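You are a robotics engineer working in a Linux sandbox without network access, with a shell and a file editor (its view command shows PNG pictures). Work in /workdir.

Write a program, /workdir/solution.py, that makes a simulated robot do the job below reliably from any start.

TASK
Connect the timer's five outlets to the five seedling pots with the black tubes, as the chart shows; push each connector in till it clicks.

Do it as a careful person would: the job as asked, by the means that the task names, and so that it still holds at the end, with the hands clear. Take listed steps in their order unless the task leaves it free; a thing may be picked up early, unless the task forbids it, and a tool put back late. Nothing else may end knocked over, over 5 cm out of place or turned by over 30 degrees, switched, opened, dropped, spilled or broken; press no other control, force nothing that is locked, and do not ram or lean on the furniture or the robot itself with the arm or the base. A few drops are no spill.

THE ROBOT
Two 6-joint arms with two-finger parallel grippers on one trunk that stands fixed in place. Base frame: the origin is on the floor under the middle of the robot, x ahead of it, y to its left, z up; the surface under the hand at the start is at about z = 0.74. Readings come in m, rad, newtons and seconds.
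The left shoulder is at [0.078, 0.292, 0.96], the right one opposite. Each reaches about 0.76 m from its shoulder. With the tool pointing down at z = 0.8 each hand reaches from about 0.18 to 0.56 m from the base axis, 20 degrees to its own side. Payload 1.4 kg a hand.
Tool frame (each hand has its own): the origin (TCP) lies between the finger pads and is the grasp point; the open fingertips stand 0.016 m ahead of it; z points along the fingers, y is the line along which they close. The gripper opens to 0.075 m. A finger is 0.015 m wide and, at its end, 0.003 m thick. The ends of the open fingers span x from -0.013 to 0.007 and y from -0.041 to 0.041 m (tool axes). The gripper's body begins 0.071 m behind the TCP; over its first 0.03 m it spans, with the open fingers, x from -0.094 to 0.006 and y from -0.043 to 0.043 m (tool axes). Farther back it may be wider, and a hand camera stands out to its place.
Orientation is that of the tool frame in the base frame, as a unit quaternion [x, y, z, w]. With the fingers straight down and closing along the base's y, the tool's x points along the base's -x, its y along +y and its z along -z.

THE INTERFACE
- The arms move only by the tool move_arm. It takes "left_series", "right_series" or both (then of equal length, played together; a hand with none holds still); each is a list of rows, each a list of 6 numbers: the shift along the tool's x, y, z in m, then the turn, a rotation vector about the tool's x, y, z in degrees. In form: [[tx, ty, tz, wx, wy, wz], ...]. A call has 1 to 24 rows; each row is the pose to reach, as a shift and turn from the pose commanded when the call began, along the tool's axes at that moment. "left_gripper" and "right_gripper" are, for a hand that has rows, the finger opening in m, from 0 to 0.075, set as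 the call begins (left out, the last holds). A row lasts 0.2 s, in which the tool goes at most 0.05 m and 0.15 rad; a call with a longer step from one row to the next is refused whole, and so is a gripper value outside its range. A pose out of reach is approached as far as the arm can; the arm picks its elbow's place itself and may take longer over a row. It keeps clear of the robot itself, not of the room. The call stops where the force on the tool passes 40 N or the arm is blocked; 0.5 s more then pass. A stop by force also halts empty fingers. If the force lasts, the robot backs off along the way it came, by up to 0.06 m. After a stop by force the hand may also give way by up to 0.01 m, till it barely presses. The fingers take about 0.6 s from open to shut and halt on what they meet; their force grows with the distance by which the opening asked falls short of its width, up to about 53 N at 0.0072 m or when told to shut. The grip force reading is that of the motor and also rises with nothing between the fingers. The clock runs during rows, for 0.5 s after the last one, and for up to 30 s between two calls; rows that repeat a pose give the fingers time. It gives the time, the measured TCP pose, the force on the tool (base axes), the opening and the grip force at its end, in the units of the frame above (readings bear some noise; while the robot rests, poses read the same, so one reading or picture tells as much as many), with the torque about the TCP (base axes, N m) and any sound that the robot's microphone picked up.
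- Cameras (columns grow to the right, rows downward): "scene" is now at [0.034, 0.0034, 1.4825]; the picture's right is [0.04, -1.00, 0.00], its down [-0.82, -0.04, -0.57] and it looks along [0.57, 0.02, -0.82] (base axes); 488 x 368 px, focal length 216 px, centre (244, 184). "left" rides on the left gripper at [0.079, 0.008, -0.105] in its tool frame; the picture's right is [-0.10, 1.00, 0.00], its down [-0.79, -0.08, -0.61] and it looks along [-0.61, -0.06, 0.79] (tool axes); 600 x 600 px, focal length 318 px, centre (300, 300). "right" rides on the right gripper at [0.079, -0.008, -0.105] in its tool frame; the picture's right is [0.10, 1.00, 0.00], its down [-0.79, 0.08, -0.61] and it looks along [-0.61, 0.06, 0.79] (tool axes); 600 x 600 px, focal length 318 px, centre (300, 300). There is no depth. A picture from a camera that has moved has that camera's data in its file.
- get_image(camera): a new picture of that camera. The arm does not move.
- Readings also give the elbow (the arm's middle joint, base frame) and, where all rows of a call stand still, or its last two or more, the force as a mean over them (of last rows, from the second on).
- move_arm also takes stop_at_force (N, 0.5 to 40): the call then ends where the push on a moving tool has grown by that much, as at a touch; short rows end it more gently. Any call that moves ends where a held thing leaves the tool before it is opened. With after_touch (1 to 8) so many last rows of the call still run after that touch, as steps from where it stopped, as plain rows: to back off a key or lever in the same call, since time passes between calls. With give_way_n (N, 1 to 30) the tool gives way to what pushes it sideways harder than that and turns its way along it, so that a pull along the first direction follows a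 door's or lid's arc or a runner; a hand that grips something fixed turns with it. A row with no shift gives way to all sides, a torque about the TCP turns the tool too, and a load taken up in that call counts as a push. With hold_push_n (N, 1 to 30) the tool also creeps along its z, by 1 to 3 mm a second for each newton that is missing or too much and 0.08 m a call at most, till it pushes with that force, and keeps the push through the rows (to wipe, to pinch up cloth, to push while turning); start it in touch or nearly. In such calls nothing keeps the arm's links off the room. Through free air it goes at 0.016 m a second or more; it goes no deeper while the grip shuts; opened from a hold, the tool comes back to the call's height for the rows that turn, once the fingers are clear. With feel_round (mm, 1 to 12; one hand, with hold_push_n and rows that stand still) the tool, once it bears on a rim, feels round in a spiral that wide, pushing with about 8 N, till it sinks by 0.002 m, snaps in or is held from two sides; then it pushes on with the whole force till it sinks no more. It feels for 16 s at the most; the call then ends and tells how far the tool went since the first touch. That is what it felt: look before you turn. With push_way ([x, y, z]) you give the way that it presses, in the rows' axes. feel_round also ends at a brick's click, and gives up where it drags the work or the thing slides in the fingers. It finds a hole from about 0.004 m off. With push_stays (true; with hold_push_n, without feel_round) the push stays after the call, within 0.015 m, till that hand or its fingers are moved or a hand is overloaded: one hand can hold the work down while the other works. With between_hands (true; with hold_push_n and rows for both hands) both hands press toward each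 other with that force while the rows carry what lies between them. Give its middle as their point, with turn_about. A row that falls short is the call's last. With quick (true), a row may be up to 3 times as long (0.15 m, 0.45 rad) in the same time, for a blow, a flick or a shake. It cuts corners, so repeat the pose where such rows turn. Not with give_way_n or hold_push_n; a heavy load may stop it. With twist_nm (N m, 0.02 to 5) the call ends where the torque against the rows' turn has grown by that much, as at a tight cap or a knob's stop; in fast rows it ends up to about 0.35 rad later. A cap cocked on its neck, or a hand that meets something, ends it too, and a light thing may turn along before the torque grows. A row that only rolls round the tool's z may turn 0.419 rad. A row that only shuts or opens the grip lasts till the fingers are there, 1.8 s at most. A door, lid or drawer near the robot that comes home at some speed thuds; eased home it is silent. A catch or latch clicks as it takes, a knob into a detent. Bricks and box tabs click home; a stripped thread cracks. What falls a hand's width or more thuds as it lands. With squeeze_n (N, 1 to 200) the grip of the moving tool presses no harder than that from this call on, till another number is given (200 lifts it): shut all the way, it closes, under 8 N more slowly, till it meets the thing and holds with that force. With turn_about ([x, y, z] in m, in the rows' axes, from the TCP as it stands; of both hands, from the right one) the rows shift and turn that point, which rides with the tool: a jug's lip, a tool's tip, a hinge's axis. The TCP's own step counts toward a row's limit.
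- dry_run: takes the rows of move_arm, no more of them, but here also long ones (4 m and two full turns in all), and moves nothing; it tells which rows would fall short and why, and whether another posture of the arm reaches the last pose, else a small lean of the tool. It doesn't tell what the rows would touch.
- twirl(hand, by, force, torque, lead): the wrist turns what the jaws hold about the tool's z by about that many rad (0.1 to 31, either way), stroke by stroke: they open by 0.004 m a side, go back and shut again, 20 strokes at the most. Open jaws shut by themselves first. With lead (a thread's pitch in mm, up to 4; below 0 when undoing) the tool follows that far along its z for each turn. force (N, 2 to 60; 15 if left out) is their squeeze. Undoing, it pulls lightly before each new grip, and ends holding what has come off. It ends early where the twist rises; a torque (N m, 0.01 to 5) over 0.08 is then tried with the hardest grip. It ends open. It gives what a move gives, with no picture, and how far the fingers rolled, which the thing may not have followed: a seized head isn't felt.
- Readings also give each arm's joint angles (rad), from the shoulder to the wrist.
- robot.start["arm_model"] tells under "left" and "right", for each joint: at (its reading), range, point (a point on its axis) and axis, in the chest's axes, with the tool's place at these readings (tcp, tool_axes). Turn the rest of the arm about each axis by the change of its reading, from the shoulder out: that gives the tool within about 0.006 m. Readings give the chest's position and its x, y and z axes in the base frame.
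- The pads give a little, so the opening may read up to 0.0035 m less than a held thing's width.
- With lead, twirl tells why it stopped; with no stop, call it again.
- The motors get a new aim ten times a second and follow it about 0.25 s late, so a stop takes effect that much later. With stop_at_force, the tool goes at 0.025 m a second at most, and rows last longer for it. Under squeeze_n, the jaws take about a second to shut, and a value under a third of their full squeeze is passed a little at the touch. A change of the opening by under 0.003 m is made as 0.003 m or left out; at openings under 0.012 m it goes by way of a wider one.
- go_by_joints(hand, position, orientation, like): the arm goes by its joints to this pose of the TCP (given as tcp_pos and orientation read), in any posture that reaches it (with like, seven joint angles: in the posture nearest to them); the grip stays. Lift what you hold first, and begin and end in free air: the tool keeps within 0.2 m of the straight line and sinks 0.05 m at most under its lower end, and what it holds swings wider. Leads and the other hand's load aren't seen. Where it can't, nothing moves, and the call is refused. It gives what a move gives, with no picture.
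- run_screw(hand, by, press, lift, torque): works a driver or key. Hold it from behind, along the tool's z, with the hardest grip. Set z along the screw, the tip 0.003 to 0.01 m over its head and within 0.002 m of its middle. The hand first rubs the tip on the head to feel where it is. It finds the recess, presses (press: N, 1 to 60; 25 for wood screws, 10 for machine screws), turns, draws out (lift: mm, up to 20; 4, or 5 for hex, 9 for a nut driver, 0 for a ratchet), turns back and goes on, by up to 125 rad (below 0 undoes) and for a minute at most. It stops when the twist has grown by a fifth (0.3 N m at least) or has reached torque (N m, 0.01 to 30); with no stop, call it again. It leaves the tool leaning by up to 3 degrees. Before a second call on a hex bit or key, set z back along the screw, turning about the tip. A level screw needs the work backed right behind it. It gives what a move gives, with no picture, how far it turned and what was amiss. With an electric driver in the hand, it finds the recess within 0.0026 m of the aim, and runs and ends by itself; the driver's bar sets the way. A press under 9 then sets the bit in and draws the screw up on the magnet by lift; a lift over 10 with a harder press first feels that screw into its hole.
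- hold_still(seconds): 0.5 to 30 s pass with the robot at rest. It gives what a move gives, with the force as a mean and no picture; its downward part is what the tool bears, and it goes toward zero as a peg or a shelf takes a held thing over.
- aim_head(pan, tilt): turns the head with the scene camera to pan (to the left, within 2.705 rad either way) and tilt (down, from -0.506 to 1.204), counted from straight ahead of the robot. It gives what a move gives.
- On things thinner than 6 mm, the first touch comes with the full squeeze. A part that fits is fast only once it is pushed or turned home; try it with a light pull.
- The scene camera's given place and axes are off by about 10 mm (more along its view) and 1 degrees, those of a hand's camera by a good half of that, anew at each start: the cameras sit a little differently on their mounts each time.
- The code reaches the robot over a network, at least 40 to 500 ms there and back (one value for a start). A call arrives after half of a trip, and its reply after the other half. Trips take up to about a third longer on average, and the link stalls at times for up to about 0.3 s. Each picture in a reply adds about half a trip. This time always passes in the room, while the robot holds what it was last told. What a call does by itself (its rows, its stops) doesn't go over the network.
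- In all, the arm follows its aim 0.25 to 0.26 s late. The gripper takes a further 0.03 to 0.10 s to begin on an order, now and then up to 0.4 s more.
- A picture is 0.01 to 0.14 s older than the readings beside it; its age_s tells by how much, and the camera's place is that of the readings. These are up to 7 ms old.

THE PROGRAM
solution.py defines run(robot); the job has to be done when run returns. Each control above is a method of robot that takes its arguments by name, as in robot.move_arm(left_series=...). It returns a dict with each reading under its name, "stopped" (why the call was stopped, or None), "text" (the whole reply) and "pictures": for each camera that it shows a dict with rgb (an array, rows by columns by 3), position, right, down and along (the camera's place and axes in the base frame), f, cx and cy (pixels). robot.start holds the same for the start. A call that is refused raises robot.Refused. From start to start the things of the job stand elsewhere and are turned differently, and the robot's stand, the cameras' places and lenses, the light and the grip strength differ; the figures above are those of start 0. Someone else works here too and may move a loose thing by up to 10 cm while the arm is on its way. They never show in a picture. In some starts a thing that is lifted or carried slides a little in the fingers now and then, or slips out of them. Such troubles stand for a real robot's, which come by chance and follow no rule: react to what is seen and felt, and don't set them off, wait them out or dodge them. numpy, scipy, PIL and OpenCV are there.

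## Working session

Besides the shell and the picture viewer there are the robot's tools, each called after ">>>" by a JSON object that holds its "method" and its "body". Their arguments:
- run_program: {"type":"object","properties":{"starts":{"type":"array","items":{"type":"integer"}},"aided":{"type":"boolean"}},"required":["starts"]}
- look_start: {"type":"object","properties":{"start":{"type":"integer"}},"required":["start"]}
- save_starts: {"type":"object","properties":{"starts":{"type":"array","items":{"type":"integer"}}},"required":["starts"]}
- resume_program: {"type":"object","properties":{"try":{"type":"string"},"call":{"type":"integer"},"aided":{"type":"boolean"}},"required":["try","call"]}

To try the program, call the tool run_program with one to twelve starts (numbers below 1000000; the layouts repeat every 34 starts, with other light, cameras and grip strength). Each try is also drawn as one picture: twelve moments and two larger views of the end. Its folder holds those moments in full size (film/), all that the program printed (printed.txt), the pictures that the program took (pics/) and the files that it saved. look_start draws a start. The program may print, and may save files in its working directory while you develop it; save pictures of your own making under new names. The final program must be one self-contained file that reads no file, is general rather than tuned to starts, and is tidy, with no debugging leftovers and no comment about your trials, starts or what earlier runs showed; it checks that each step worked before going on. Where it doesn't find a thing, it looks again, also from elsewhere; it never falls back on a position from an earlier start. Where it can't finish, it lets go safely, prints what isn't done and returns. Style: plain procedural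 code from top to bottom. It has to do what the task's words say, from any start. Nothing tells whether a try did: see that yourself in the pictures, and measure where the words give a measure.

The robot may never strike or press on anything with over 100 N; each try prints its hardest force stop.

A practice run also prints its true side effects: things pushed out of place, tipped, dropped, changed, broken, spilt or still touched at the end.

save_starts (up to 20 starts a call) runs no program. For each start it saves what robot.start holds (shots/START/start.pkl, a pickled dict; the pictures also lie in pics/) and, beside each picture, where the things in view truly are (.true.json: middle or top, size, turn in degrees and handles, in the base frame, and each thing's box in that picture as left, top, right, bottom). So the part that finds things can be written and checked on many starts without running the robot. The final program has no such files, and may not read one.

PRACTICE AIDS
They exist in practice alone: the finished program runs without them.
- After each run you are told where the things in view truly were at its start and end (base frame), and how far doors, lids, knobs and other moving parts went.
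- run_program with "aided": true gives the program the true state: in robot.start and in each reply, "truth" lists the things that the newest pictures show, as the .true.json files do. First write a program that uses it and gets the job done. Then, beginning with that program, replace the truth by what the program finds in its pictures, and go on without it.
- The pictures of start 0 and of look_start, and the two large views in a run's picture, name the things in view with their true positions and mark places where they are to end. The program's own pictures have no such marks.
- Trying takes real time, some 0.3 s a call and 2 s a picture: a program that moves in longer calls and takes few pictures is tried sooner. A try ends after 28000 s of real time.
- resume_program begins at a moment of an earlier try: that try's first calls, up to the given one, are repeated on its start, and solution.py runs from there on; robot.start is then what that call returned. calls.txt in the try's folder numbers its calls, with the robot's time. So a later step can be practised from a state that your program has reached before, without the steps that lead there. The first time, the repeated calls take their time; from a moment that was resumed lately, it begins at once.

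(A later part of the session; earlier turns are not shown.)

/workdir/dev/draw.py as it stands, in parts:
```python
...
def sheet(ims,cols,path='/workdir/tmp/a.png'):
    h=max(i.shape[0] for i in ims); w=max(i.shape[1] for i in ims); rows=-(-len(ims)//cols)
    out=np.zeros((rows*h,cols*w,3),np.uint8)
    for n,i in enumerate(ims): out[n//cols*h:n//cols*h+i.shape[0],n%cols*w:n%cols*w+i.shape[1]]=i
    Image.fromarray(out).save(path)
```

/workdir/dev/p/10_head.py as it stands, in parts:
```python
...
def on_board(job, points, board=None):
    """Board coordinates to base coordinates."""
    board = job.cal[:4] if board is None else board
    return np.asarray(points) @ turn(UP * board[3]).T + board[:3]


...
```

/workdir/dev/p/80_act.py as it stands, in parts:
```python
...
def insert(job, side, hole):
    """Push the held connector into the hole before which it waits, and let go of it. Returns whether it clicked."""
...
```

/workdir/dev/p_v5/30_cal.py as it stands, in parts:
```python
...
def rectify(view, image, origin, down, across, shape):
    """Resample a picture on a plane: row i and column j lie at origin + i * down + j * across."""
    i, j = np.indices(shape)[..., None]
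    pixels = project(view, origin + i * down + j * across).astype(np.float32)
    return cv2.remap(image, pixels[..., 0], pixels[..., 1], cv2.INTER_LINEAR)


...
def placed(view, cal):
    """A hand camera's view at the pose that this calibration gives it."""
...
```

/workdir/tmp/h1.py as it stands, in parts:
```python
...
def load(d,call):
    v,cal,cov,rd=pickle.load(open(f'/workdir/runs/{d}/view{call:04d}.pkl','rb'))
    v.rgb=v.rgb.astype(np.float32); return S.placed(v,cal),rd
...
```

>>> {"method": "run_program", "body": {"starts": [1,12,31,16,10,19], "aided": true}}

```text
start 1: the program ran to its end; ended at 143 s after 73 calls; force stops 0; side effects: none; picture: runs/024_start1/film.png
truly, at the start (base frame, m): drip tube middle [0.31, -0.089, 0.747]; tube connector middle [0.316, 0.164, 0.746], turned -4.0 degrees; tube connector middle [0.339, -0.34, 0.746], turned -171.0 degrees; drip tube middle [0.329, 0.01, 0.744]; tube connector middle [0.276, 0.258, 0.746], turned 8.0 degrees; tube connector middle [0.395, -0.236, 0.746], turned -165.0 degrees; drip tube middle [0.34, -0.03, 0.744]; tube connector middle [0.35, 0.224, 0.746], turned -1.0 degrees; tube connector middle [0.313, -0.281, 0.747], turned 169.0 degrees; drip tube middle [0.474, -0.091, 0.743]; tube connector middle [0.47, 0.163, 0.746], turned 1.0 degrees; tube connector middle [0.479, -0.345, 0.746], turned -179.0 degrees; drip tube middle [0.439, -0.001, 0.743]; tube connector middle [0.467, 0.251, 0.746], turned -6.0 degrees; tube connector middle [0.412, -0.254, 0.746], turned 173.0 degrees
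truly, at the end (base frame, m): drip tube middle [0.316, -0.088, 0.743]; tube connector middle [0.334, -0.34, 0.746], turned -170.0 degrees; drip tube middle [0.486, 0.512, 0.744]; tube connector middle [0.674, 0.511, 0.747], turned -61.0 degrees; drip tube middle [0.33, -0.027, 0.743]; tube connector middle [0.314, -0.281, 0.747], turned 173.0 degrees; drip tube middle [0.474, -0.091, 0.743]; tube connector middle [0.47, 0.163, 0.746], turned 1.0 degrees; tube connector middle [0.479, -0.345, 0.746], turned -179.0 degrees; drip tube middle [0.439, -0.001, 0.743]; tube connector middle [0.467, 0.251, 0.746], turned -6.0 degrees; tube connector middle [0.412, -0.254, 0.746], turned 173.0 degrees; brown sampler box lid flap middle [0.445, 0.563, 0.742], turned to 0.0 degrees (shut 90.0, open 0.0); brown sampler box right lid wing middle [0.349, 0.661, 0.741], turned to 0.0 degrees (shut 90.0, open 0.0); brown sampler box lid middle [0.445, 0.664, 0.741], turned to 0.0 degrees (shut 90.0, open 0.0); brown sampler box right back ear middle [0.339, 0.771, 0.741], turned to -0.0 degrees (shut 90.0, open 0.0)
truly, parts that move: brown sampler box lid flap turns from 90 (shut) to 0 (open) degrees: 0 at the start, 0 to 0 on the way, 0 at the end; brown sampler box right lid wing turns from 90 (shut) to 0 (open) degrees: 0 at the start, 0 to 0 on the way, 0 at the end; brown sampler box lid turns from 90 (shut) to 0 (open) degrees: 0 at the start, 0 to 0 on the way, 0 at the end; brown sampler box right back ear turns from 90 (shut) to 0 (open) degrees: 0 at the start, 0 to 0 on the way, -0 at the end; brown sampler box left lid wing turns from 90 (shut) to 0 (open) degrees: 0 at the start, 0 to 0 on the way, 0 at the end; brown sampler box back wall turns from 90 (shut) to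 0 (open) degrees: -0 at the start, -0 to -0 on the way, -0 at the end
l, goal_axes) = hanging_pose(job, side, foot), waiting_pose(job, side, hole)
                                                                        ~~~~~~~~~~~~^^^^^^^^^^^^^^^^^
  File "solution.py", line 1142, in waiting_pose
    return nose_pose(job, side, hole, -0.04, -0.032 * OUTWARD[side], 0.85 - job.cal[2] - HOLES[hole, 2])
  File "solution.py", line 1068, in nose_pose
    axes = tool_axes(np.degrees(job.cal[3]), TILT + job.holds[side].droop)
                                                    ^^^^^^^^^^^^^^^^^^^^^
AttributeError: 'types.SimpleNamespace' object has no attribute 'droop'

plugged 0 time 138.5

start 12: the program ran to its end; ended at 718 s after 420 calls; force stops 0; side effects: none; picture: runs/024_start12/film.png
truly, at the start (base frame, m): drip tube middle [0.31, 0.041, 0.743]; tube connector middle [0.307, 0.294, 0.746], turned -2.0 degrees; tube connector middle [0.319, -0.213, 0.746], turned 180.0 degrees; drip tube middle [0.366, 0.187, 0.745]; tube connector middle [0.338, 0.438, 0.746], turned 0.0 degrees; tube connector middle [0.452, -0.046, 0.753], turned -145.0 degrees; drip tube middle [0.425, 0.193, 0.746]; tube connector middle [0.461, 0.444, 0.746], turned -1.0 degrees; tube connector middle [0.373, -0.055, 0.746], turned 166.0 degrees; drip tube middle [0.408, 0.182, 0.746]; tube connector middle [0.394, 0.436, 0.746], turned -1.0 degrees; tube connector middle [0.448, -0.069, 0.746], turned -172.0 degrees; drip tube middle [0.429, 0.054, 0.743]; tube connector middle [0.462, 0.303, 0.746], turned 3.0 degrees; tube connector middle [0.391, -0.195, 0.746], turned 178.0 degrees
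truly, at the end (base frame, m): drip tube middle [0.375, 0.074, 0.763]; tube connector middle [0.49, 0.212, 0.776], turned -90.0 degrees; tube connector middle [0.492, -0.025, 0.807], turned -89.0 degrees; drip tube middle [0.367, 0.291, 0.77]; tube connector middle [0.491, 0.176, 0.776], turned -91.0 degrees; tube connector middle [0.492, 0.39, 0.807], turned -90.0 degrees; drip tube middle [0.374, 0.001, 0.767]; tube connector middle [0.49, 0.14, 0.775], turned -87.0 degrees; tube connector middle [0.492, -0.11, 0.808], turned -92.0 degrees; drip tube middle [0.373, -0.071, 0.769]; tube connector middle [0.49, 0.067, 0.776], turned -88.0 degrees; tube connector middle [0.492, -0.195, 0.807], turned -90.0 degrees; drip tube middle [0.369, 0.217, 0.766]; tube connector middle [0.49, 0.104, 0.776], turned -89.0 degrees; tube connector middle [0.492, 0.305, 0.808], turned -92.0 degrees; brown sampler box lid flap middle [0.445, 0.663, 0.741], turned to -0.0 degrees (shut 90.0, open 0.0)
truly, parts that move: brown sampler box lid flap turns from 90 (shut) to 0 (open) degrees: 0 at the start, 0 to 0 on the way, -0 at the end; brown sampler box right lid wing turns from 90 (shut) to 0 (open) degrees: 0 at the start, 0 to 0 on the way, 0 at the end; brown sampler box lid turns from 90 (shut) to 0 (open) degrees: 0 at the start, 0 to 0 on the way, 0 at the end
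All five outlets are connected as the chart shows.
plugged 10 time 714.0

start 31: the program ran to its end; ended at 730 s after 386 calls; force stops 0; side effects: none; picture: runs/024_start31/film.png
truly, at the start (base frame, m): drip tube middle [0.25, -0.124, 0.743]; tube connector middle [0.261, 0.13, 0.746], turned -3.0 degrees; tube connector middle [0.238, -0.377, 0.746], turned 177.0 degrees; drip tube middle [0.28, -0.061, 0.743]; tube connector middle [0.27, 0.193, 0.746], turned 2.0 degrees; tube connector middle [0.29, -0.314, 0.746], turned -178.0 degrees; drip tube middle [0.372, 0.035, 0.746]; tube connector middle [0.407, 0.286, 0.746], turned -16.0 degrees; tube connector middle [0.325, -0.213, 0.746], turned 162.0 degrees; drip tube middle [0.363, -0.125, 0.745]; tube connector middle [0.39, 0.128, 0.746], turned -5.0 degrees; tube connector middle [0.329, -0.376, 0.746], turned 171.0 degrees; drip tube middle [0.431, -0.036, 0.743]; tube connector middle [0.434, 0.218, 0.746], turned -1.0 degrees; tube connector middle [0.429, -0.29, 0.746], turned 179.0 degrees; brown sampler box lid flap middle [0.395, 0.513, 0.741], turned to 0.0 degrees (shut 90.0, open 0.0)
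truly, at the end (base frame, m): drip tube middle [0.324, -0.077, 0.765]; tube connector middle [0.442, -0.175, 0.808], turned -89.0 degrees; tube connector middle [0.44, 0.062, 0.776], turned -89.0 degrees; drip tube middle [0.322, -0.146, 0.767]; tube connector middle [0.442, -0.26, 0.808], turned -90.0 degrees; tube connector middle [0.44, -0.01, 0.776], turned -89.0 degrees; drip tube middle [0.317, 0.063, 0.763]; tube connector middle [0.44, -0.046, 0.775], turned -92.0 degrees; tube connector middle [0.441, 0.155, 0.807], turned -88.0 degrees; drip tube middle [0.319, 0.139, 0.765]; tube connector middle [0.44, 0.026, 0.775], turned -90.0 degrees; tube connector middle [0.442, 0.24, 0.807], turned -90.0 degrees; drip tube middle [0.324, -0.224, 0.771]; tube connector middle [0.442, -0.345, 0.808], turned -90.0 degrees; tube connector middle [0.44, -0.083, 0.776], turned -88.0 degrees; brown sampler box right lid wing middle [0.299, 0.611, 0.741], turned to 0.0 degrees (shut 90.0, open 0.0)
truly, parts that move: brown sampler box lid flap turns from 90 (shut) to 0 (open) degrees: 0 at the start, 0 to 0 on the way, -0 at the end; brown sampler box right lid wing turns from 90 (shut) to 0 (open) degrees: 0 at the start, 0 to 0 on the way, 0 at the end; brown sampler box lid turns from 90 (shut) to 0 (open) degrees: 0 at the start, 0 to 0 on the way, 0 at the end
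All five outlets are connected as the chart shows.
plugged 10 time 725.9

start 16: the program ran to its end; ended at 786 s after 371 calls; force stops 0; side effects: none; picture: runs/024_start16/film.png
truly, at the start (base frame, m): drip tube middle [0.342, 0.055, 0.743]; tube connector middle [0.329, 0.308, 0.746], turned 3.0 degrees; tube connector middle [0.355, -0.199, 0.746], turned -177.0 degrees; drip tube middle [0.381, -0.039, 0.743]; tube connector middle [0.375, 0.215, 0.746], turned 1.0 degrees; tube connector middle [0.387, -0.293, 0.746], turned -179.0 degrees; drip tube middle [0.465, 0.109, 0.743]; tube connector middle [0.51, 0.358, 0.746], turned -8.0 degrees; tube connector middle [0.415, -0.138, 0.746], turned 175.0 degrees; drip tube middle [0.458, 0.122, 0.744]; tube connector middle [0.457, 0.376, 0.746], turned -3.0 degrees; tube connector middle [0.469, -0.132, 0.746], turned -179.0 degrees; drip tube middle [0.496, 0.01, 0.743]; tube connector middle [0.507, 0.264, 0.746], turned -3.0 degrees; tube connector middle [0.485, -0.244, 0.746], turned 178.0 degrees
truly, at the end (base frame, m): drip tube middle [0.424, 0.026, 0.763]; tube connector middle [0.54, 0.162, 0.776], turned -90.0 degrees; tube connector middle [0.542, -0.075, 0.808], turned -89.0 degrees; drip tube middle [0.424, -0.046, 0.765]; tube connector middle [0.54, 0.09, 0.775], turned -90.0 degrees; tube connector middle [0.542, -0.16, 0.808], turned -90.0 degrees; drip tube middle [0.417, 0.241, 0.771]; tube connector middle [0.54, 0.127, 0.776], turned -92.0 degrees; tube connector middle [0.542, 0.34, 0.808], turned -90.0 degrees; drip tube middle [0.418, 0.169, 0.766]; tube connector middle [0.54, 0.054, 0.776], turned -91.0 degrees; tube connector middle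 [0.542, 0.255, 0.808], turned -90.0 degrees; drip tube middle [0.424, -0.124, 0.77]; tube connector middle [0.542, -0.245, 0.808], turned -90.0 degrees; tube connector middle [0.54, 0.017, 0.776], turned -88.0 degrees; brown sampler box lid flap middle [0.495, 0.613, 0.741], turned to 0.0 degrees (shut 90.0, open 0.0)
truly, parts that move: brown sampler box lid flap turns from 90 (shut) to 0 (open) degrees: 0 at the start, 0 to 0 on the way, 0 at the end; brown sampler box right lid wing turns from 90 (shut) to 0 (open) degrees: 0 at the start, 0 to 0 on the way, 0 at the end; brown sampler box lid turns from 90 (shut) to 0 (open) degrees: 0 at the start, 0 to 0 on the way, -0 at the end
All five outlets are connected as the chart shows.
plugged 10 time 780.7

start 10: the program ran to its end; ended at 814 s after 439 calls; force stops 0; side effects: none; picture: runs/024_start10/film.png
truly, at the start (base frame, m): drip tube middle [0.222, -0.113, 0.743]; tube connector middle [0.218, 0.141, 0.746], turned 1.0 degrees; tube connector middle [0.225, -0.367, 0.746], turned -179.0 degrees; drip tube middle [0.376, 0.01, 0.743]; tube connector middle [0.341, 0.261, 0.746], turned 9.0 degrees; tube connector middle [0.402, -0.243, 0.746], turned -175.0 degrees; drip tube middle [0.283, -0.133, 0.743]; tube connector middle [0.26, 0.12, 0.746], turned 5.0 degrees; tube connector middle [0.306, -0.386, 0.746], turned -175.0 degrees; drip tube middle [0.356, -0.054, 0.743]; tube connector middle [0.341, 0.2, 0.746], turned 3.0 degrees; tube connector middle [0.371, -0.307, 0.746], turned -177.0 degrees; drip tube middle [0.41, -0.09, 0.743]; tube connector middle [0.392, 0.164, 0.746], turned 4.0 degrees; tube connector middle [0.428, -0.343, 0.746], turned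 -176.0 degrees; brown sampler box lid flap middle [0.395, 0.463, 0.741], turned to 0.0 degrees (shut 90.0, open 0.0)
truly, at the end (base frame, m): drip tube middle [0.324, -0.27, 0.769]; tube connector middle [0.442, -0.395, 0.807], turned -90.0 degrees; tube connector middle [0.44, -0.133, 0.776], turned -88.0 degrees; drip tube middle [0.323, -0.124, 0.765]; tube connector middle [0.442, -0.225, 0.808], turned -89.0 degrees; tube connector middle [0.44, 0.012, 0.776], turned -89.0 degrees; drip tube middle [0.318, 0.092, 0.769]; tube connector middle [0.44, -0.024, 0.775], turned -91.0 degrees; tube connector middle [0.442, 0.19, 0.808], turned -90.0 degrees; drip tube middle [0.321, -0.197, 0.766]; tube connector middle [0.439, -0.311, 0.807], turned -87.0 degrees; tube connector middle [0.44, -0.06, 0.776], turned -89.0 degrees; drip tube middle [0.319, 0.019, 0.764]; tube connector middle [0.44, -0.096, 0.775], turned -91.0 degrees; tube connector middle [0.442, 0.105, 0.808], turned -90.0 degrees; brown sampler box right lid wing middle [0.299, 0.561, 0.741], turned to 0.0 degrees (shut 90.0, open 0.0)
truly, parts that move: brown sampler box lid flap turns from 90 (shut) to 0 (open) degrees: 0 at the start, 0 to 0 on the way, -0 at the end; brown sampler box right lid wing turns from 90 (shut) to 0 (open) degrees: 0 at the start, 0 to 0 on the way, 0 at the end; brown sampler box lid turns from 90 (shut) to 0 (open) degrees: 0 at the start, 0 to 0 on the way, 0 at the end
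All five outlets are connected as the chart shows.
plugged 10 time 810.4

start 19: the program ran to its end; ended at 513 s after 276 calls; force stops 0; side effects: drip tube2 a on the floor; drip tube2 b on the floor; picture: runs/024_start19/film.png
truly, at the start (base frame, m): drip tube middle [0.261, 0.013, 0.746]; tube connector middle [0.337, 0.25, 0.746], turned -28.0 degrees; tube connector middle [0.241, -0.238, 0.746], turned 179.0 degrees; drip tube middle [0.238, 0.084, 0.724]; tube connector middle [0.314, 0.305, 0.746], turned -5.0 degrees; tube connector middle [0.146, -0.043, 0.589], turned 138.0 degrees; drip tube middle [0.307, -0.123, 0.743]; tube connector middle [0.329, 0.131, 0.746], turned -3.0 degrees; tube connector middle [0.282, -0.375, 0.746], turned 175.0 degrees; drip tube middle [0.387, -0.141, 0.745]; tube connector middle [0.359, 0.111, 0.746], turned 4.0 degrees; tube connector middle [0.427, -0.392, 0.746], turned -171.0 degrees; drip tube middle [0.4, -0.056, 0.746]; tube connector middle [0.385, 0.197, 0.746], turned 14.0 degrees; tube connector middle [0.398, -0.309, 0.746], turned -177.0 degrees
truly, at the end (base frame, m): drip tube middle [0.32, 0.15, 0.765]; tube connector middle [0.44, 0.026, 0.775], turned -90.0 degrees; tube connector middle [0.442, 0.24, 0.808], turned -91.0 degrees; drip tube middle [0.136, 0.205, 0.061]; drip tube middle [0.321, -0.147, 0.77]; tube connector middle [0.442, -0.26, 0.808], turned -90.0 degrees; tube connector middle [0.44, -0.011, 0.776], turned -88.0 degrees; drip tube middle [0.359, 0.065, 0.766]; tube connector middle [0.44, -0.046, 0.776], turned -90.0 degrees; tube connector middle [0.442, 0.155, 0.809], turned -93.0 degrees; drip tube middle [0.322, -0.075, 0.765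]; tube connector middle [0.442, -0.175, 0.807], turned -89.0 degrees; tube connector middle [0.44, 0.061, 0.776], turned -89.0 degrees; brown sampler box lid flap middle [0.395, 0.513, 0.741], turned to -0.0 degrees (shut 90.0, open 0.0); brown sampler box right lid wing middle [0.299, 0.611, 0.741], turned to 0.0 degrees (shut 90.0, open 0.0); brown sampler box lid middle [0.395, 0.614, 0.741], turned to 0.0 degrees (shut 90.0, open 0.0)
truly, parts that move: brown sampler box lid flap turns from 90 (shut) to 0 (open) degrees: 0 at the start, 0 to 0 on the way, -0 at the end; brown sampler box right lid wing turns from 90 (shut) to 0 (open) degrees: 0 at the start, 0 to 0 on the way, 0 at the end; brown sampler box lid turns from 90 (shut) to 0 (open) degrees: 0 at the start, 0 to 0 on the way, 0 at the end; brown sampler box right back ear turns from 90 (shut) to 0 (open) degrees: 0 at the start, 0 to 0 on the way, 0 at the end; brown sampler box left lid wing turns from 90 (shut) to 0 (open) degrees: 0 at the start, 0 to 0 on the way, 0 at the end; brown sampler box back wall turns from 90 (shut) to 0 (open) degrees: -0 at the start, -0 to -0 on the way, -0 at the end; brown sampler box left back ear turns from 90 (shut) to 0 (open) degrees: 0 at the start, 0 to 0 on the way, 0 at the end
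Not connected: outlet 5 - no further connector could be found and grasped
plugged 8 time 508.6
```

```bash
cd /workdir; python3 dev/sm.py 024 | cut -c1-230
```

```text
== 024_start1
LINES [(0, np.int64(7), 'left'), (3, np.int64(6), 'left'), (1, np.int64(5), 'left'), (2, np.int64(8), 'right'), (4, np.int64(9), 'right')] [0.5175 0.0417 0.7753 0.001 ]
t44 f10 p0 #28 L(-230 217 y98 c0.02)[-15 36 0] h g12.2 land0 (-140 -308) -307.6 IN0 s...P!
t112 f9 p1 | UNPLUG left 0 call 59 g10.9 pull10 <69:pop> pull16 land0 (-155 -308) -307.6 | Traceback (most recent call last): | File "solution.py", line 1306, in run | File "solution.py", line 1286, in connect_all | File "solution
== 024_start10
LINES [(3, np.int64(6), 'left'), (1, np.int64(5), 'left'), (0, np.int64(7), 'right'), (2, np.int64(8), 'right'), (4, np.int64(9), 'right')] [ 0.4534 -0.0631 0.7751 -0.0086]
t42 f10 p0 #28 L(-63 223 y93 c0.11)[-30 36 0] h g10.9 land3 (-155 344) 383.8 IN3 s.. s......P!
t120 f9 p1 #70 L(-164 340 y82 c0.04) h g12.4 T505 IN6 s...P!
t169 f8 p3! #98 L(-196 179 y88 c0.05)[180 36 0] h g12.4 lay(-138 205 y84)
t193 f8 p3! #113 L(-236 201 y90 c0.03)[180 36 -14] h g10.9 lay(-173 247 y84) <123:left the tool> LOST
t219 f8 p3! #129 L(-137 202 y84 c0.04)[-30 36 0] h g10.9 land1 (-140 416) 456.2 IN1 s.....P!
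t279 f7 p4! #160 L(-81 345 y42 c0.04) h g11.2 UNFIT(0.2 -0.8 5.0 0.61) lay(-79 413 y82)
t303 f7 p4! #176 L(-77 406 y70 c0.13) h g10.9 T502 IN5 s...P!
t351 f6 p6! #204 R(-52 -182 y-85 c0.17) h g12.5 land0 (-125 -308) -347.6 IN0 s....P!
t412 f5 p7! #235 R(-114 -304 -1 y-65 c0.10) h g12.4 T501 IN7 s...P!
t460 f4 p9! #263 R(-78 -296 y-84 c0.11) h g12.5 land2 (-125 -380) -380.0 IN2 s............ s............ s...P!
t599 f3 p10! #331 R(-138 -278 -1 y-36 c0.12)[-15 36 0] h g11.0 T498 IN8 s............PP <364:blocked>P! ASTRAY
t683 f2 p12! #372 R(-229 -289 y-88 c0.06)[0 36 -10] h g12.2 land4 (-140 -452) -492.4 IN4 s.....P!
t743 f1 p13! #403 R(-134 -444 y-70 c1.04) h g12.4 T498 IN9 s..........P!
t810 f0 p15!
== 024_start12
LINES [(0, np.int64(7), 'left'), (2, np.int64(8), 'left'), (3, np.int64(6), 'left'), (1, np.int64(5), 'left'), (4, np.int64(9), 'right')] [ 0.4946 0.1372 0.7749 -0.0037]
t39 f10 p0 #28 L(-197 153 y88 c0.06) h g12.5 land0 (-155 -308) -347.6 IN0 s.....P!
t106 f9 p1 #61 R(-136 -348 y-78 c0.17) h g12.5 T502 IN7 s....P!
t153 f8 p3! #90 L(-43 304 y89 c0.08)[-15 36 0] h g12.5 land2 (-155 -380) -380.0 IN2 s....P!
t217 f7 p4! #122 R(-129 -375 y-59 c0.03) h g12.5 T503 IN8 s...P!
t261 f6 p6! #150 L(-42 163 y92 c0.10)[-15 36 -10] h g10.9 land3 (-125 344) 383.8 IN3 s....P!
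t318 f5 p7! #181 L(-114 350 y75 c0.08) h g12.5 T499 IN6 s............ s....P!
t409 f4 p9! #233 L(-174 322 y107 c0.07) h g12.5 land1 (-140 416) 456.2 IN1 s....P!
t463 f3 p10! #263 L(-137 418 y72 c0.07) h g12.5 T497 IN5 s...........P!
t529 f2 p12! #299 R(-56 -207 y-85 c0.09)[180 36 -14] h g10.9 lay(-122 -276 y-96)
t552 f2 p12! #314 R(-117 -270 y-94 c0.45)[30 36 0] h h g11.5 land4 (-110 -452) -492.4 IN4 s s s lay(-166 55 y96)
t620 f2 p12! #361 R(-148 -464 y-77 c0.38) h g12.5 land4 (-110 -452) -492.4 IN4 s..P!
t667 f1 p13! #390 R(-131 -449 y-63 c0.96) h g12.5 T503 IN9 s....P!
t714 f0 p15!
== 024_start16
LINES [(0, np.int64(7), 'left'), (2, np.int64(8), 'left'), (3, np.int64(6), 'left'), (1, np.int64(5), 'left'), (4, np.int64(9), 'right')] [ 0.5529 0.0878 0.7753 -0.0091]
t51 f10 p0 #28 L(-227 217 y92 c0.06) h g12.6 land0 (-125 -308) -327.6 IN0 s...P!
t125 f9 p1 #59 R(-114 -314 y-59 c0.04) h g12.6 T500 IN7 s..P!
t180 f8 p3! #88 L(-180 122 y77 c0.10) h g12.6 land2 (-125 -380) -320.0 IN2 s...P!
t254 f7 p4! #119 R(-109 -332 y-41 c0.03) h g12.6 T500 IN8 s...........P!
t336 f6 p6! #155 L(-44 268 y81 c0.06)[0 36 -10] h g12.2 <164:left the tool> LOST
t361 f6 p6! #168 L(-97 285 y86 c0.16) h g12.6 land3 (-125 344) 383.8 IN3 s..... s..P!
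t449 f5 p7! #209 L(-108 344 y60 c0.09) h g12.6 T498 IN6 s....P!
t509 f4 p9! #238 L(-45 271 y79 c0.09) h g12.6 land1 (-140 416) 456.2 IN1 s...P!
t572 f3 p10! #267 L(-161 386 y63 c0.07) h g12.6 T497 IN5 s....P!
t632 f2 p12! #296 R(-69 -334 y-93 c0.06)[15 36 0] h g12.6 UNFIT(0.4 2.6 6.8 0.59) lay(-124 -350 y-96)
t659 f2 p12! #312 R(-125 -350 y-86 c0.10) h g12.6 land4 (-125 -452) -492.4 IN4 s....P!
t724 f1 p13! #342 R(-98 -446 y-60 c0.89) h g12.6 T498 IN9 s...P!
t780 f0 p15!
== 024_start19
LINES [(3, np.int64(6), 'left'), (1, np.int64(5), 'left'), (0, np.int64(7), 'right'), (2, np.int64(8), 'right'), (4, np.int64(9), 'right')] [ 0.4501 -0.0112 0.7753 -0.0059]
t44 f9 p0! #28 L(-96 120 y93 c0.10)[-30 36 0] h g11.3 land3 (-110 344 -1 y75 c0.00) 383.8 IN3 s...P!
t102 f8 p1! #58 L(-88 349 -1 y80 c0.13) h g10.9 T504 IN6 s..P!
t150 f7 p3 #85 L(-119 260 -1 y61 c0.09) h g12.6 land1 (-140 416 -1 y75 c0.00) 456.2 <96:thud> IN1 s....P!
t209 f5 p4! #115 L(-124 365 -1 y47 c0.03) h g12.6 T502 IN5 s...P!
t259 f4 p6 #143 R(-61 -297 -1 y-90 c0.05) h g12.6 land0 (-125 -308 -1 y-75 c0.00) -347.6 IN0 s..P!
t319 f3 p7 #174 R(-107 -318 -1 y-72 c0.08) h g12.6 T499 IN7 s..P!
t367 f2 p9! #203 R(-172 -365 -1 y-95 c0.06) h g12.6 land2 (-125 -380 -1 y-75 c0.00) -380.0 IN2 s....P!
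t441 f1 p10! #234 R(-102 -322 -1 y-43 c0.02)[-15 36 0] h g12.6 T497 IN8 s....P!
t494 f0 p12!
t498 f0 p12!
t502 f0 p12!
t505 f0 p12!
t508 f0 p12!
== 024_start31
LINES [(3, np.int64(6), 'left'), (1, np.int64(5), 'left'), (0, np.int64(7), 'right'), (2, np.int64(8), 'right'), (4, np.int64(9), 'right')] [ 0.4653 -0.0163 0.7753 -0.0222]
t45 f10 p0 #28 L(-48 296 y74 c0.13) h g12.5 land3 (-125 344) 383.8 IN3 s...P!
t105 f9 p1 #58 L(-108 339 y71 c0.15) h g10.9 T502 IN6 s...P!
t156 f8 p3! #86 L(-84 277 y78 c0.18) h g12.5 land1 (-125 416) 456.2 IN1 s....P!
t218 f7 p4! #116 L(-120 380 y56 c0.07) h g12.5 T500 IN5 s...P!
t269 f6 p6! #144 R(-215 -368 y-93 c0.04) h g12.5 land0 (-125 -308) -347.6 IN0 s....P!
t335 f5 p7! #175 R(-104 -292 y-69 c0.09) h g12.5 T499 IN7 s...P!
t386 f4 p9! #203 R(-166 -296 y-72 c0.05) h g12.5 land2 (-125 -380) -380.0 IN2 s...P!
t445 f3 p10! #233 R(-102 -376 y-64 c0.05) h g12.5 T497 IN8 s...P!
t496 f2 p12! #261 L(-19 228 y89 c0.26)[180 12 28] h g10.9 lay(-107 282 y98)
t522 f2 p12! #276 L(-95 284 y96 c0.38)[-15 36 0] h NOHOVER
t540 f2 p12! #285 L(-94 284 y96 c0.43)[-30 36 0] h NOHOVER
t558 f2 p12! #294 L(-94 283 y96 c0.45)[0 12 0] h h g9.6 lay(-131 333 y92)
t586 f2 p12! #311 L(-141 308 y107 c0.14)[-15 36 0] h g11.2 UNFIT(0.4 -1.0 4.8 0.54) lay(-141 368 y90)
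t613 f2 p12! #327 R(-48 -126 y-73 c0.10) h g12.5 land4 (-140 -452) -492.4 IN4 s....P!
t674 f1 p13! #357 R(-152 -419 y-60 c0.22) h g12.5 T497 IN9 s...P!
t725 f0 p15!
```

```bash
cd /workdir; sh_() { awk "/^INSERT $2 $3 /{n++} n==$4" runs/$1/log.txt | awk '/^SURVEY|^PICK/{exit}1' | grep -vE 'moved|absorbed' | sed 's/  */ /g; s/stroke/s/; s/drag/d/; s/side //' | cut -c1-130 | head -$5; }; sh_ 024_start10 right 2 1 48; echo; sh_ 024_start10 right 8 1 24; echo; sh_ 024_start12 right 4 1 16
```

```text
INSERT right 2 t 492.1 call 278
 holes right call 280 [2, 4] of 7 dots
 held ahead -1.0 a-0.4 above 0.2 score 0.65 call 280
 touch [-0.9 2.4 -0.3] level 0.3
 s [-0.7 3.6] d 0.8 0.0 -> [-0.8 2.4 1.7]
 s [-0.7 -3. ] d 1.3 -0.4 -> [-1.4 -0. -3.1]
 s [-0.7 3.6] d 1.2 -0.5 -> [-0.9 -0.4 1.2]
 s [-2.3 -3. ] d 1.9 -0.5 -> [-1.9 -4.1 -4. ]
 s [-3.4 3.6] d 1.6 -0.3 -> [-0.7 -4.6 2.1]
 s [-2. -3.] d 2.0 -0.1 -> [-1.7 -5.9 -4.2]
 s [-0. 3.6] d 1.7 0.3 -> [-0.9 -2. 2.4]
 s [ 1.4 -3. ] d 2.1 0.6 -> [-1.4 0.8 -3.1]
 s [2.8 3.6] d 2.0 0.7 -> [-0.8 3.4 2.9]
 s [ 2. -3.] d 2.2 0.6 -> [-1.7 3.6 -3.4]
 s [0.3 3.6] d 2.1 0.4 -> [-0.8 4.8 3.8]
 s [-1.2 -3. ] d 2.1 -0.2 -> [-1.2 -0.4 -4.5]
 holes right call 299 [2, 4] of 3 dots
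 held ahead -1.0 a-0.4 above -0.0 score 0.64 call 299
 touch [-0.9 2.2 -3.6] level -2.2
 s [-0.7 1.1] d 0.8 0.0 -> [-1.1 1.9 -0.6]
 s [-0.7 -5.5] d 1.2 -0.3 -> [-1.5 -1. -4.9]
 s [-0.7 1.1] d 1.4 -0.3 -> [-1. -2. -0.4]
 s [-2.3 -5.5] d 1.8 -0.1 -> [-1.6 -3.3 -5.9]
 s [-3.4 1.1] d 1.7 0.0 -> [-0.8 -3.3 -0.5]
 s [-2. -5.5] d 2.1 -0.0 -> [-1.6 -4.8 -8.3]
 s [-0. 1.1] d 1.4 0.3 -> [-1.1 -1.8 -1.2]
 s [ 1.4 -5.5] d 2.0 0.6 -> [-1.8 0.9 -6.5]
 s [2.8 1.1] d 1.7 0.6 -> [-0.5 3.6 -0.9]
 s [ 2. -5.5] d 2.3 0.5 -> [-1.6 2.5 -6.2]
 s [0.3 1.1] d 2.1 0.5 -> [-0.6 4.2 1. ]
 s [-1.2 -5.5] d 2.1 -0.0 -> [-1.6 -1. -7.6]
 holes right call 318 [2, 4] of 7 dots
 held ahead -1.0 a-0.2 above -0.0 score 0.67 call 318
 touch [ 0.5 -1.2 1.8] level 2.4
 s [-0.7 5.7] d 0.8 0.0 -> [ 1.3 -1. 3. ]
 s [-0.7 -0.9] d 1.5 0.0 -> [ 1.1 -1.1 1.9]
 s [-0.7 5.7] d 2.3 0.1 -> [ 1.3 -0.9 3.5]
 call 325 t 592.9 ['heard: snap']
 push 16 [ 8.1 -0.2 -1.5] snap 0.0124 True
 holes left call 330 [4] of 11 dots
 holes right call 331 [8] of 7 dots
 seated {0: [np.float32(0.99), np.float32(1.0)], 1: [np.float32(1.0), np.float32(1.0)], 2: [np.float32(1.0), np.float32(1.0)], 3: 

INSERT right 8 t 624.7 call 344
 holes right call 346 [4, 8, 9] of 13 dots
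 held ahead -0.5 a-0.2 above -0.6 score 0.68 call 346
 touch [-1.8 -1.4 -3.1] level 0.6
 s [-0.7 3.9] d 0.8 0.0 -> [-1.6 -0.8 1. ]
 s [-0.7 -2.7] d 1.6 0.0 -> [-2.1 -1.7 -3.8]
 s [-0.7 3.9] d 1.3 0.1 -> [-1.6 -0.7 2.7]
 s [-2.3 -2.7] d 1.6 0.1 -> [-2.2 -1.7 -3.3]
 s [-3.4 3.9] d 1.4 0.1 -> [-1.7 -2.7 2.4]
 s [-2. -2.7] d 1.8 -0.0 -> [-2.2 -2.4 -4.6]
 s [-0. 3.9] d 1.3 0.0 -> [-1.6 -2. 1.1]
 s [ 1.4 -2.7] d 2.1 0.3 -> [-2. 1.2 -3.9]
 s [2.8 3.9] d 1.8 0.3 -> [-1.3 1.5 2.7]
 s [ 2. -2.7] d 2.1 0.4 -> [-0.7 0.6 -3.2]
 s [0.3 3.9] d 2.0 0.6 -> [-1.1 1.7 -1.4]
 s [-1.2 -2.7] d 2.6 0.4 -> [-0.8 -0. -3.3]
 push 16 [ 5. -0.5 0.5] 0.0109 True
 push 19 [ 5.5 -0.3 0.8] 0.0109 True
 call 364 t 674.5 ['heard: snap', 'stopped in row 11 (right hand): the arm was blocked; the commanded pose is now the measured one
 push 24 [ 5.3 -0.1 0.9] snap 0.0109 False
 ASTRAY right [-19. -50. 43. -44. -10. -25.] call 369
 holes left call 371 [4] of 10 dots
 holes right call 372 [] of 7 dots
 seated {0: [np.float32(0.94), np.float32(1.0)], 1: [np.float32(1.0), np.float32(1.0)], 2: [np.float32(1.0), np.float32(1.0)], 3: 

INSERT right 4 t 580.8 call 330
 holes right call 332 [4] of 10 dots
 held ahead 1.2 a0.4 above 1.8 score 0.81 call 332
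 touch [15.8 -1.9 12.5] level -4.7
 holes right call 339 [4] of 11 dots
 held ahead 1.2 a0.2 above 1.6 score 0.79 call 339
 touch [15.9 -2.3 9.6] level -7.3
 holes right call 346 [] of 9 dots
 held ahead 1.2 a0.2 above 1.6 score 0.79 call 346
 holes right call 348 [4] of 11 dots
 held ahead 1.2 a0.4 above 1.8 score 0.78 call 348
 touch [15.7 -0.5 11.1] level -4.7
 lay down at (-166 55 -0 y96 c0.00)
 holes left call 360 [4] of 17 dots
 holes right call 361 [] of 9 dots
 seated {0: [np.float32(1.0), np.float32(1.0)], 1: [np.float32(1.0), np.float32(1.0)], 2: [np.float32(1.0), np.float32(1.0)], 3: [
```

```bash
cd /workdir; grep -E '^(36[2-9]|370)' runs/024_start10/calls.txt | cut -c1-200; grep -A9 'push 24' runs/024_start10/log.txt | cut -c1-200 | head -8; grep 'call 364' runs/024_start10/log.txt | cut -c1-400; python3 - <<'E'
import sys,glob; sys.path.insert(0,'/workdir/dev')
from draw import *
ims=[]
fs=sorted(glob.glob('/workdir/runs/024_start10/view*.pkl'))
for f in fs[-8:]:
    v,cal,cov,rd=pickle.load(open(f,'rb'))
    if v.arm.side!='right': continue
    v.rgb=v.rgb.astype(np.float32); p=S.placed(v,cal); job=NS(cal=cal)
    im=S.rectify(p,p.rgb,S.on_board(job,[0.03,-0.13,0.032]),-0.0004*S.FORWARD,-0.0004*S.LEFT,(220,600))
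    ims.append(np.clip(im*1.3,0,255).astype(np.uint8))
sheet(ims,2)
E
```

```text
362 667.8 s move_arm
363 671.7 s move_arm
364 674.5 s move_arm
365 676.2 s hold_still
366 677.1 s move_arm
367 678.6 s move_arm
368 680.1 s move_arm
369 682.4 s move_arm
370 683.5 s move_arm
   push 24 [ 5.3 -0.1  0.9] snap 0.0109 False
   moved left call 369 t 682.4 err [-2.   1.8  0.4] surprise [-12.  -9.   5.   4. -24. -14.] [ 0 -1  1  1  0  0]
   moved right call 369 t 682.4 err [-0.  -2.3 -3. ] surprise [-19. -50.  43. -44. -10. -25.] [ 1 -1 -1  1  1  1]
   ASTRAY right [-19. -50.  43. -44. -10. -25.] call 369
   holes left call 371 [4] of 10 dots
   absorbed 1 points, rms px 0.04 local [-0.1 -0.3  0.2 -0.9 -0.2 -0.6]
   holes right call 372 [] of 7 dots
   seated {0: [np.float32(0.94), np.float32(1.0)], 1: [np.float32(1.0), np.float32(1.0)], 2: [np.float32(1.0), np.float32(1.0)], 3: [np.float32(1.0), np.float32(1.0)], np.int64(5): [np.float32(1.0), n
   call 364 t 674.5 ['heard: snap', 'stopped in row 11 (right hand): the arm was blocked; the commanded pose is now the measured one']
```

View /workdir/tmp/a.png

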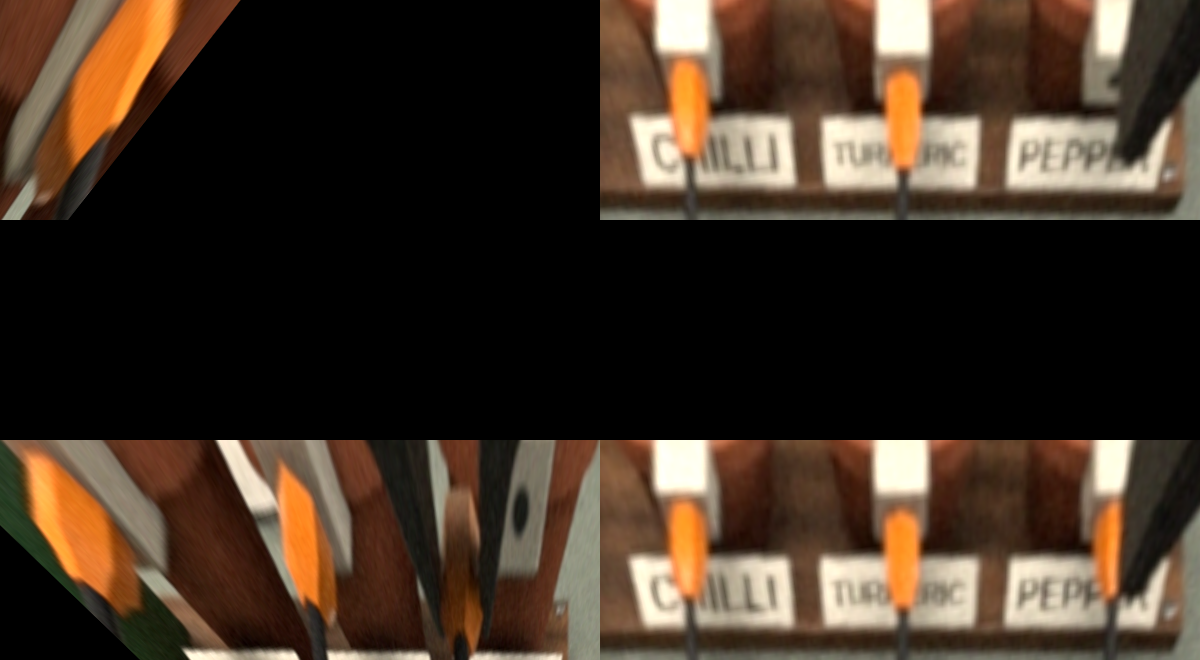

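```bash
cd /workdir; python3 - <<'E'
import re,glob,numpy as np
rows=[]
for f in sorted(glob.glob('/workdir/runs/02[0-9]_*/log.txt')):
    seq=[]
    for l in open(f):
        s=l.split()
        if l.startswith('   touch'): touch=float(re.findall(r'-?[\d.]+',l)[0]); seq=[]; xs=[]
        if l.startswith('   stroke'): xs.append(float(re.findall(r'-?[\d.]+',l.split('->')[1])[0]))
        if l.startswith('   push'):
            v=[float(x) for x in re.findall(r'-?[\d.]+',l)]
            seq.append('%d:%.1f%s%s'%(v[0],v[1],'!' if 'snap' in l else '','' if 'True' in l else 'B'))
            if 'snap' in l: rows.append((round(v[1]+xs[-1]-min(xs+[touch]),1),round(v[1]+xs[-1],1),v[1],f.split('/')[-2][:3]+f.split('start')[1][:2],' '.join(seq),v[4]))
rows.sort()
print(len(rows)); 
for r in rows[:10]+rows[-2:]: print(r)
print(np.percentile([r[2] for r in rows],[0,2,10,50,90,100]), np.percentile([r[1] for r in rows],[0,2,10,50,90,100]))
print([r[3:] for r in rows if ' ' in r[4] or 'B' in r[4]])
E
```

```text
167
(6.4, 6.9, 4.8, '0203/', '16:4.8!', 0.0108)
(6.6, 4.5, 4.8, '0202/', '16:4.8!', 0.0109)
(6.7, 4.5, 5.3, '02410', '16:5.0 19:5.5 24:5.3!B', 0.0109)
(7.2, 2.6, 6.4, '0215/', '16:6.4!', 0.0107)
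(7.3, 5.0, 6.9, '02331', '16:6.9!', 0.0122)
(7.4, 7.2, 7.3, '0202/', '16:7.3!', 0.0122)
(7.5, 8.8, 5.4, '0202/', '16:5.4!', 0.0122)
(7.5, 9.3, 6.6, '0201/', '16:6.6!', 0.0125)
(7.5, 10.7, 6.7, '0201/', '16:6.7!', 0.0109)
(7.7, 7.0, 7.7, '0212/', '16:7.7!', 0.0125)
(10.9, 12.0, 9.0, '02412', '16:9.0!', 0.0125)
(11.3, 9.3, 7.8, '02410', '16:7.8!', 0.0109)
[4.8   5.164 6.5   7.7   8.84  9.8  ] [ 2.6   4.5   7.12 10.2  12.78 16.8 ]
[('02410', '16:5.0 19:5.5 24:5.3!B', 0.0109), ('0205/', '16:3.3 19:4.1 24:8.0!', 0.0109)]
```

```bash
cd /workdir; python3 - <<'E'
import sys,glob; sys.path.insert(0,'/workdir/dev')
from draw import *
first=True
for d in sorted(glob.glob('/workdir/runs/02[0-9]_*')):
    fs=sorted(glob.glob(d+'/view*.pkl'))[-2:]; got={}
    for f in fs:
        v=pickle.load(open(f,'rb'))[0]
        for t in v.truth or []:
            if first: print(t); first=False
            if 'connector' in t.get('name',t.get('what','')):
                p=t['middle']
                if p[2]>0.77: got[round(p[1],3)]=(round(1000*(p[0]-(0.002 if p[2]>0.79 else 0)))%50)
    print(d.split('/')[-1],[got[k] for k in sorted(got)])
E
```

```text
020_start0 []
020_start1 []
020_start16 []
020_start2 []
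020_start3 []
020_start5 []
{'name': 'drip tube', 'centre': [0.287, 0.013, 0.743], 'corners': [[0.295, -0.22, 0.746], [0.295, -0.22, 0.746], [0.289, 0.247, 0.746], [0.289, 0.247, 0.746]], 'top_z': 0.746}Traceback (most recent call last):
  File "<stdin>", line 11, in <module>
KeyError: 'middle'
```

```bash
cd /workdir; cat > tmp/depth.py <<'E'
import sys,glob; sys.path.insert(0,'/workdir/dev')
from draw import *
for d in sorted(glob.glob('/workdir/runs/%s'%sys.argv[1])):
    fs=sorted(glob.glob(d+'/view*.pkl'))[-2:]; got={}
    for f in fs:
        v=pickle.load(open(f,'rb'))[0]
        for t in v.truth or []:
            if 'connector' in t['name']:
                p=t['centre']
                if p[2]>0.77: got[round(p[1],2)]=(round(1000*(p[0]-(0.002 if p[2]>0.79 else 0)))%50)
    if got: print(d.split('/')[-1],[got[k] for k in sorted(got)])
E
python3 tmp/depth.py '02*'
```

```text
021_start0 [40, 40, 42, 42, 42, 40]
021_start2 [40, 42, 42, 42, 40]
021_start5 [40, 40, 42, 42, 42, 39]
023_start0 [40, 40, 40, 41, 40, 40, 41, 40, 40, 40]
023_start12 [40, 41, 39, 40, 40]
023_start2 [40, 40, 40, 41, 40, 41, 41, 40, 40, 40]
023_start23 [40, 40, 40, 41, 40, 40, 41, 40, 40, 40]
023_start31 [39, 6, 40, 39, 34]
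023_start5 [40, 40, 40, 41, 40, 41, 41, 41, 40, 40]
024_start1 [42]
024_start10 [40, 37, 40, 40, 40, 40, 40, 40, 40, 40]
024_start12 [40, 40, 40, 40, 40, 40, 41, 40, 40, 40]
024_start16 [40, 40, 40, 40, 40, 40, 40, 40, 40, 40]
024_start19 [40, 40, 40, 40, 40, 40, 40, 40]
024_start31 [40, 40, 40, 40, 40, 40, 40, 40, 39, 40]
```

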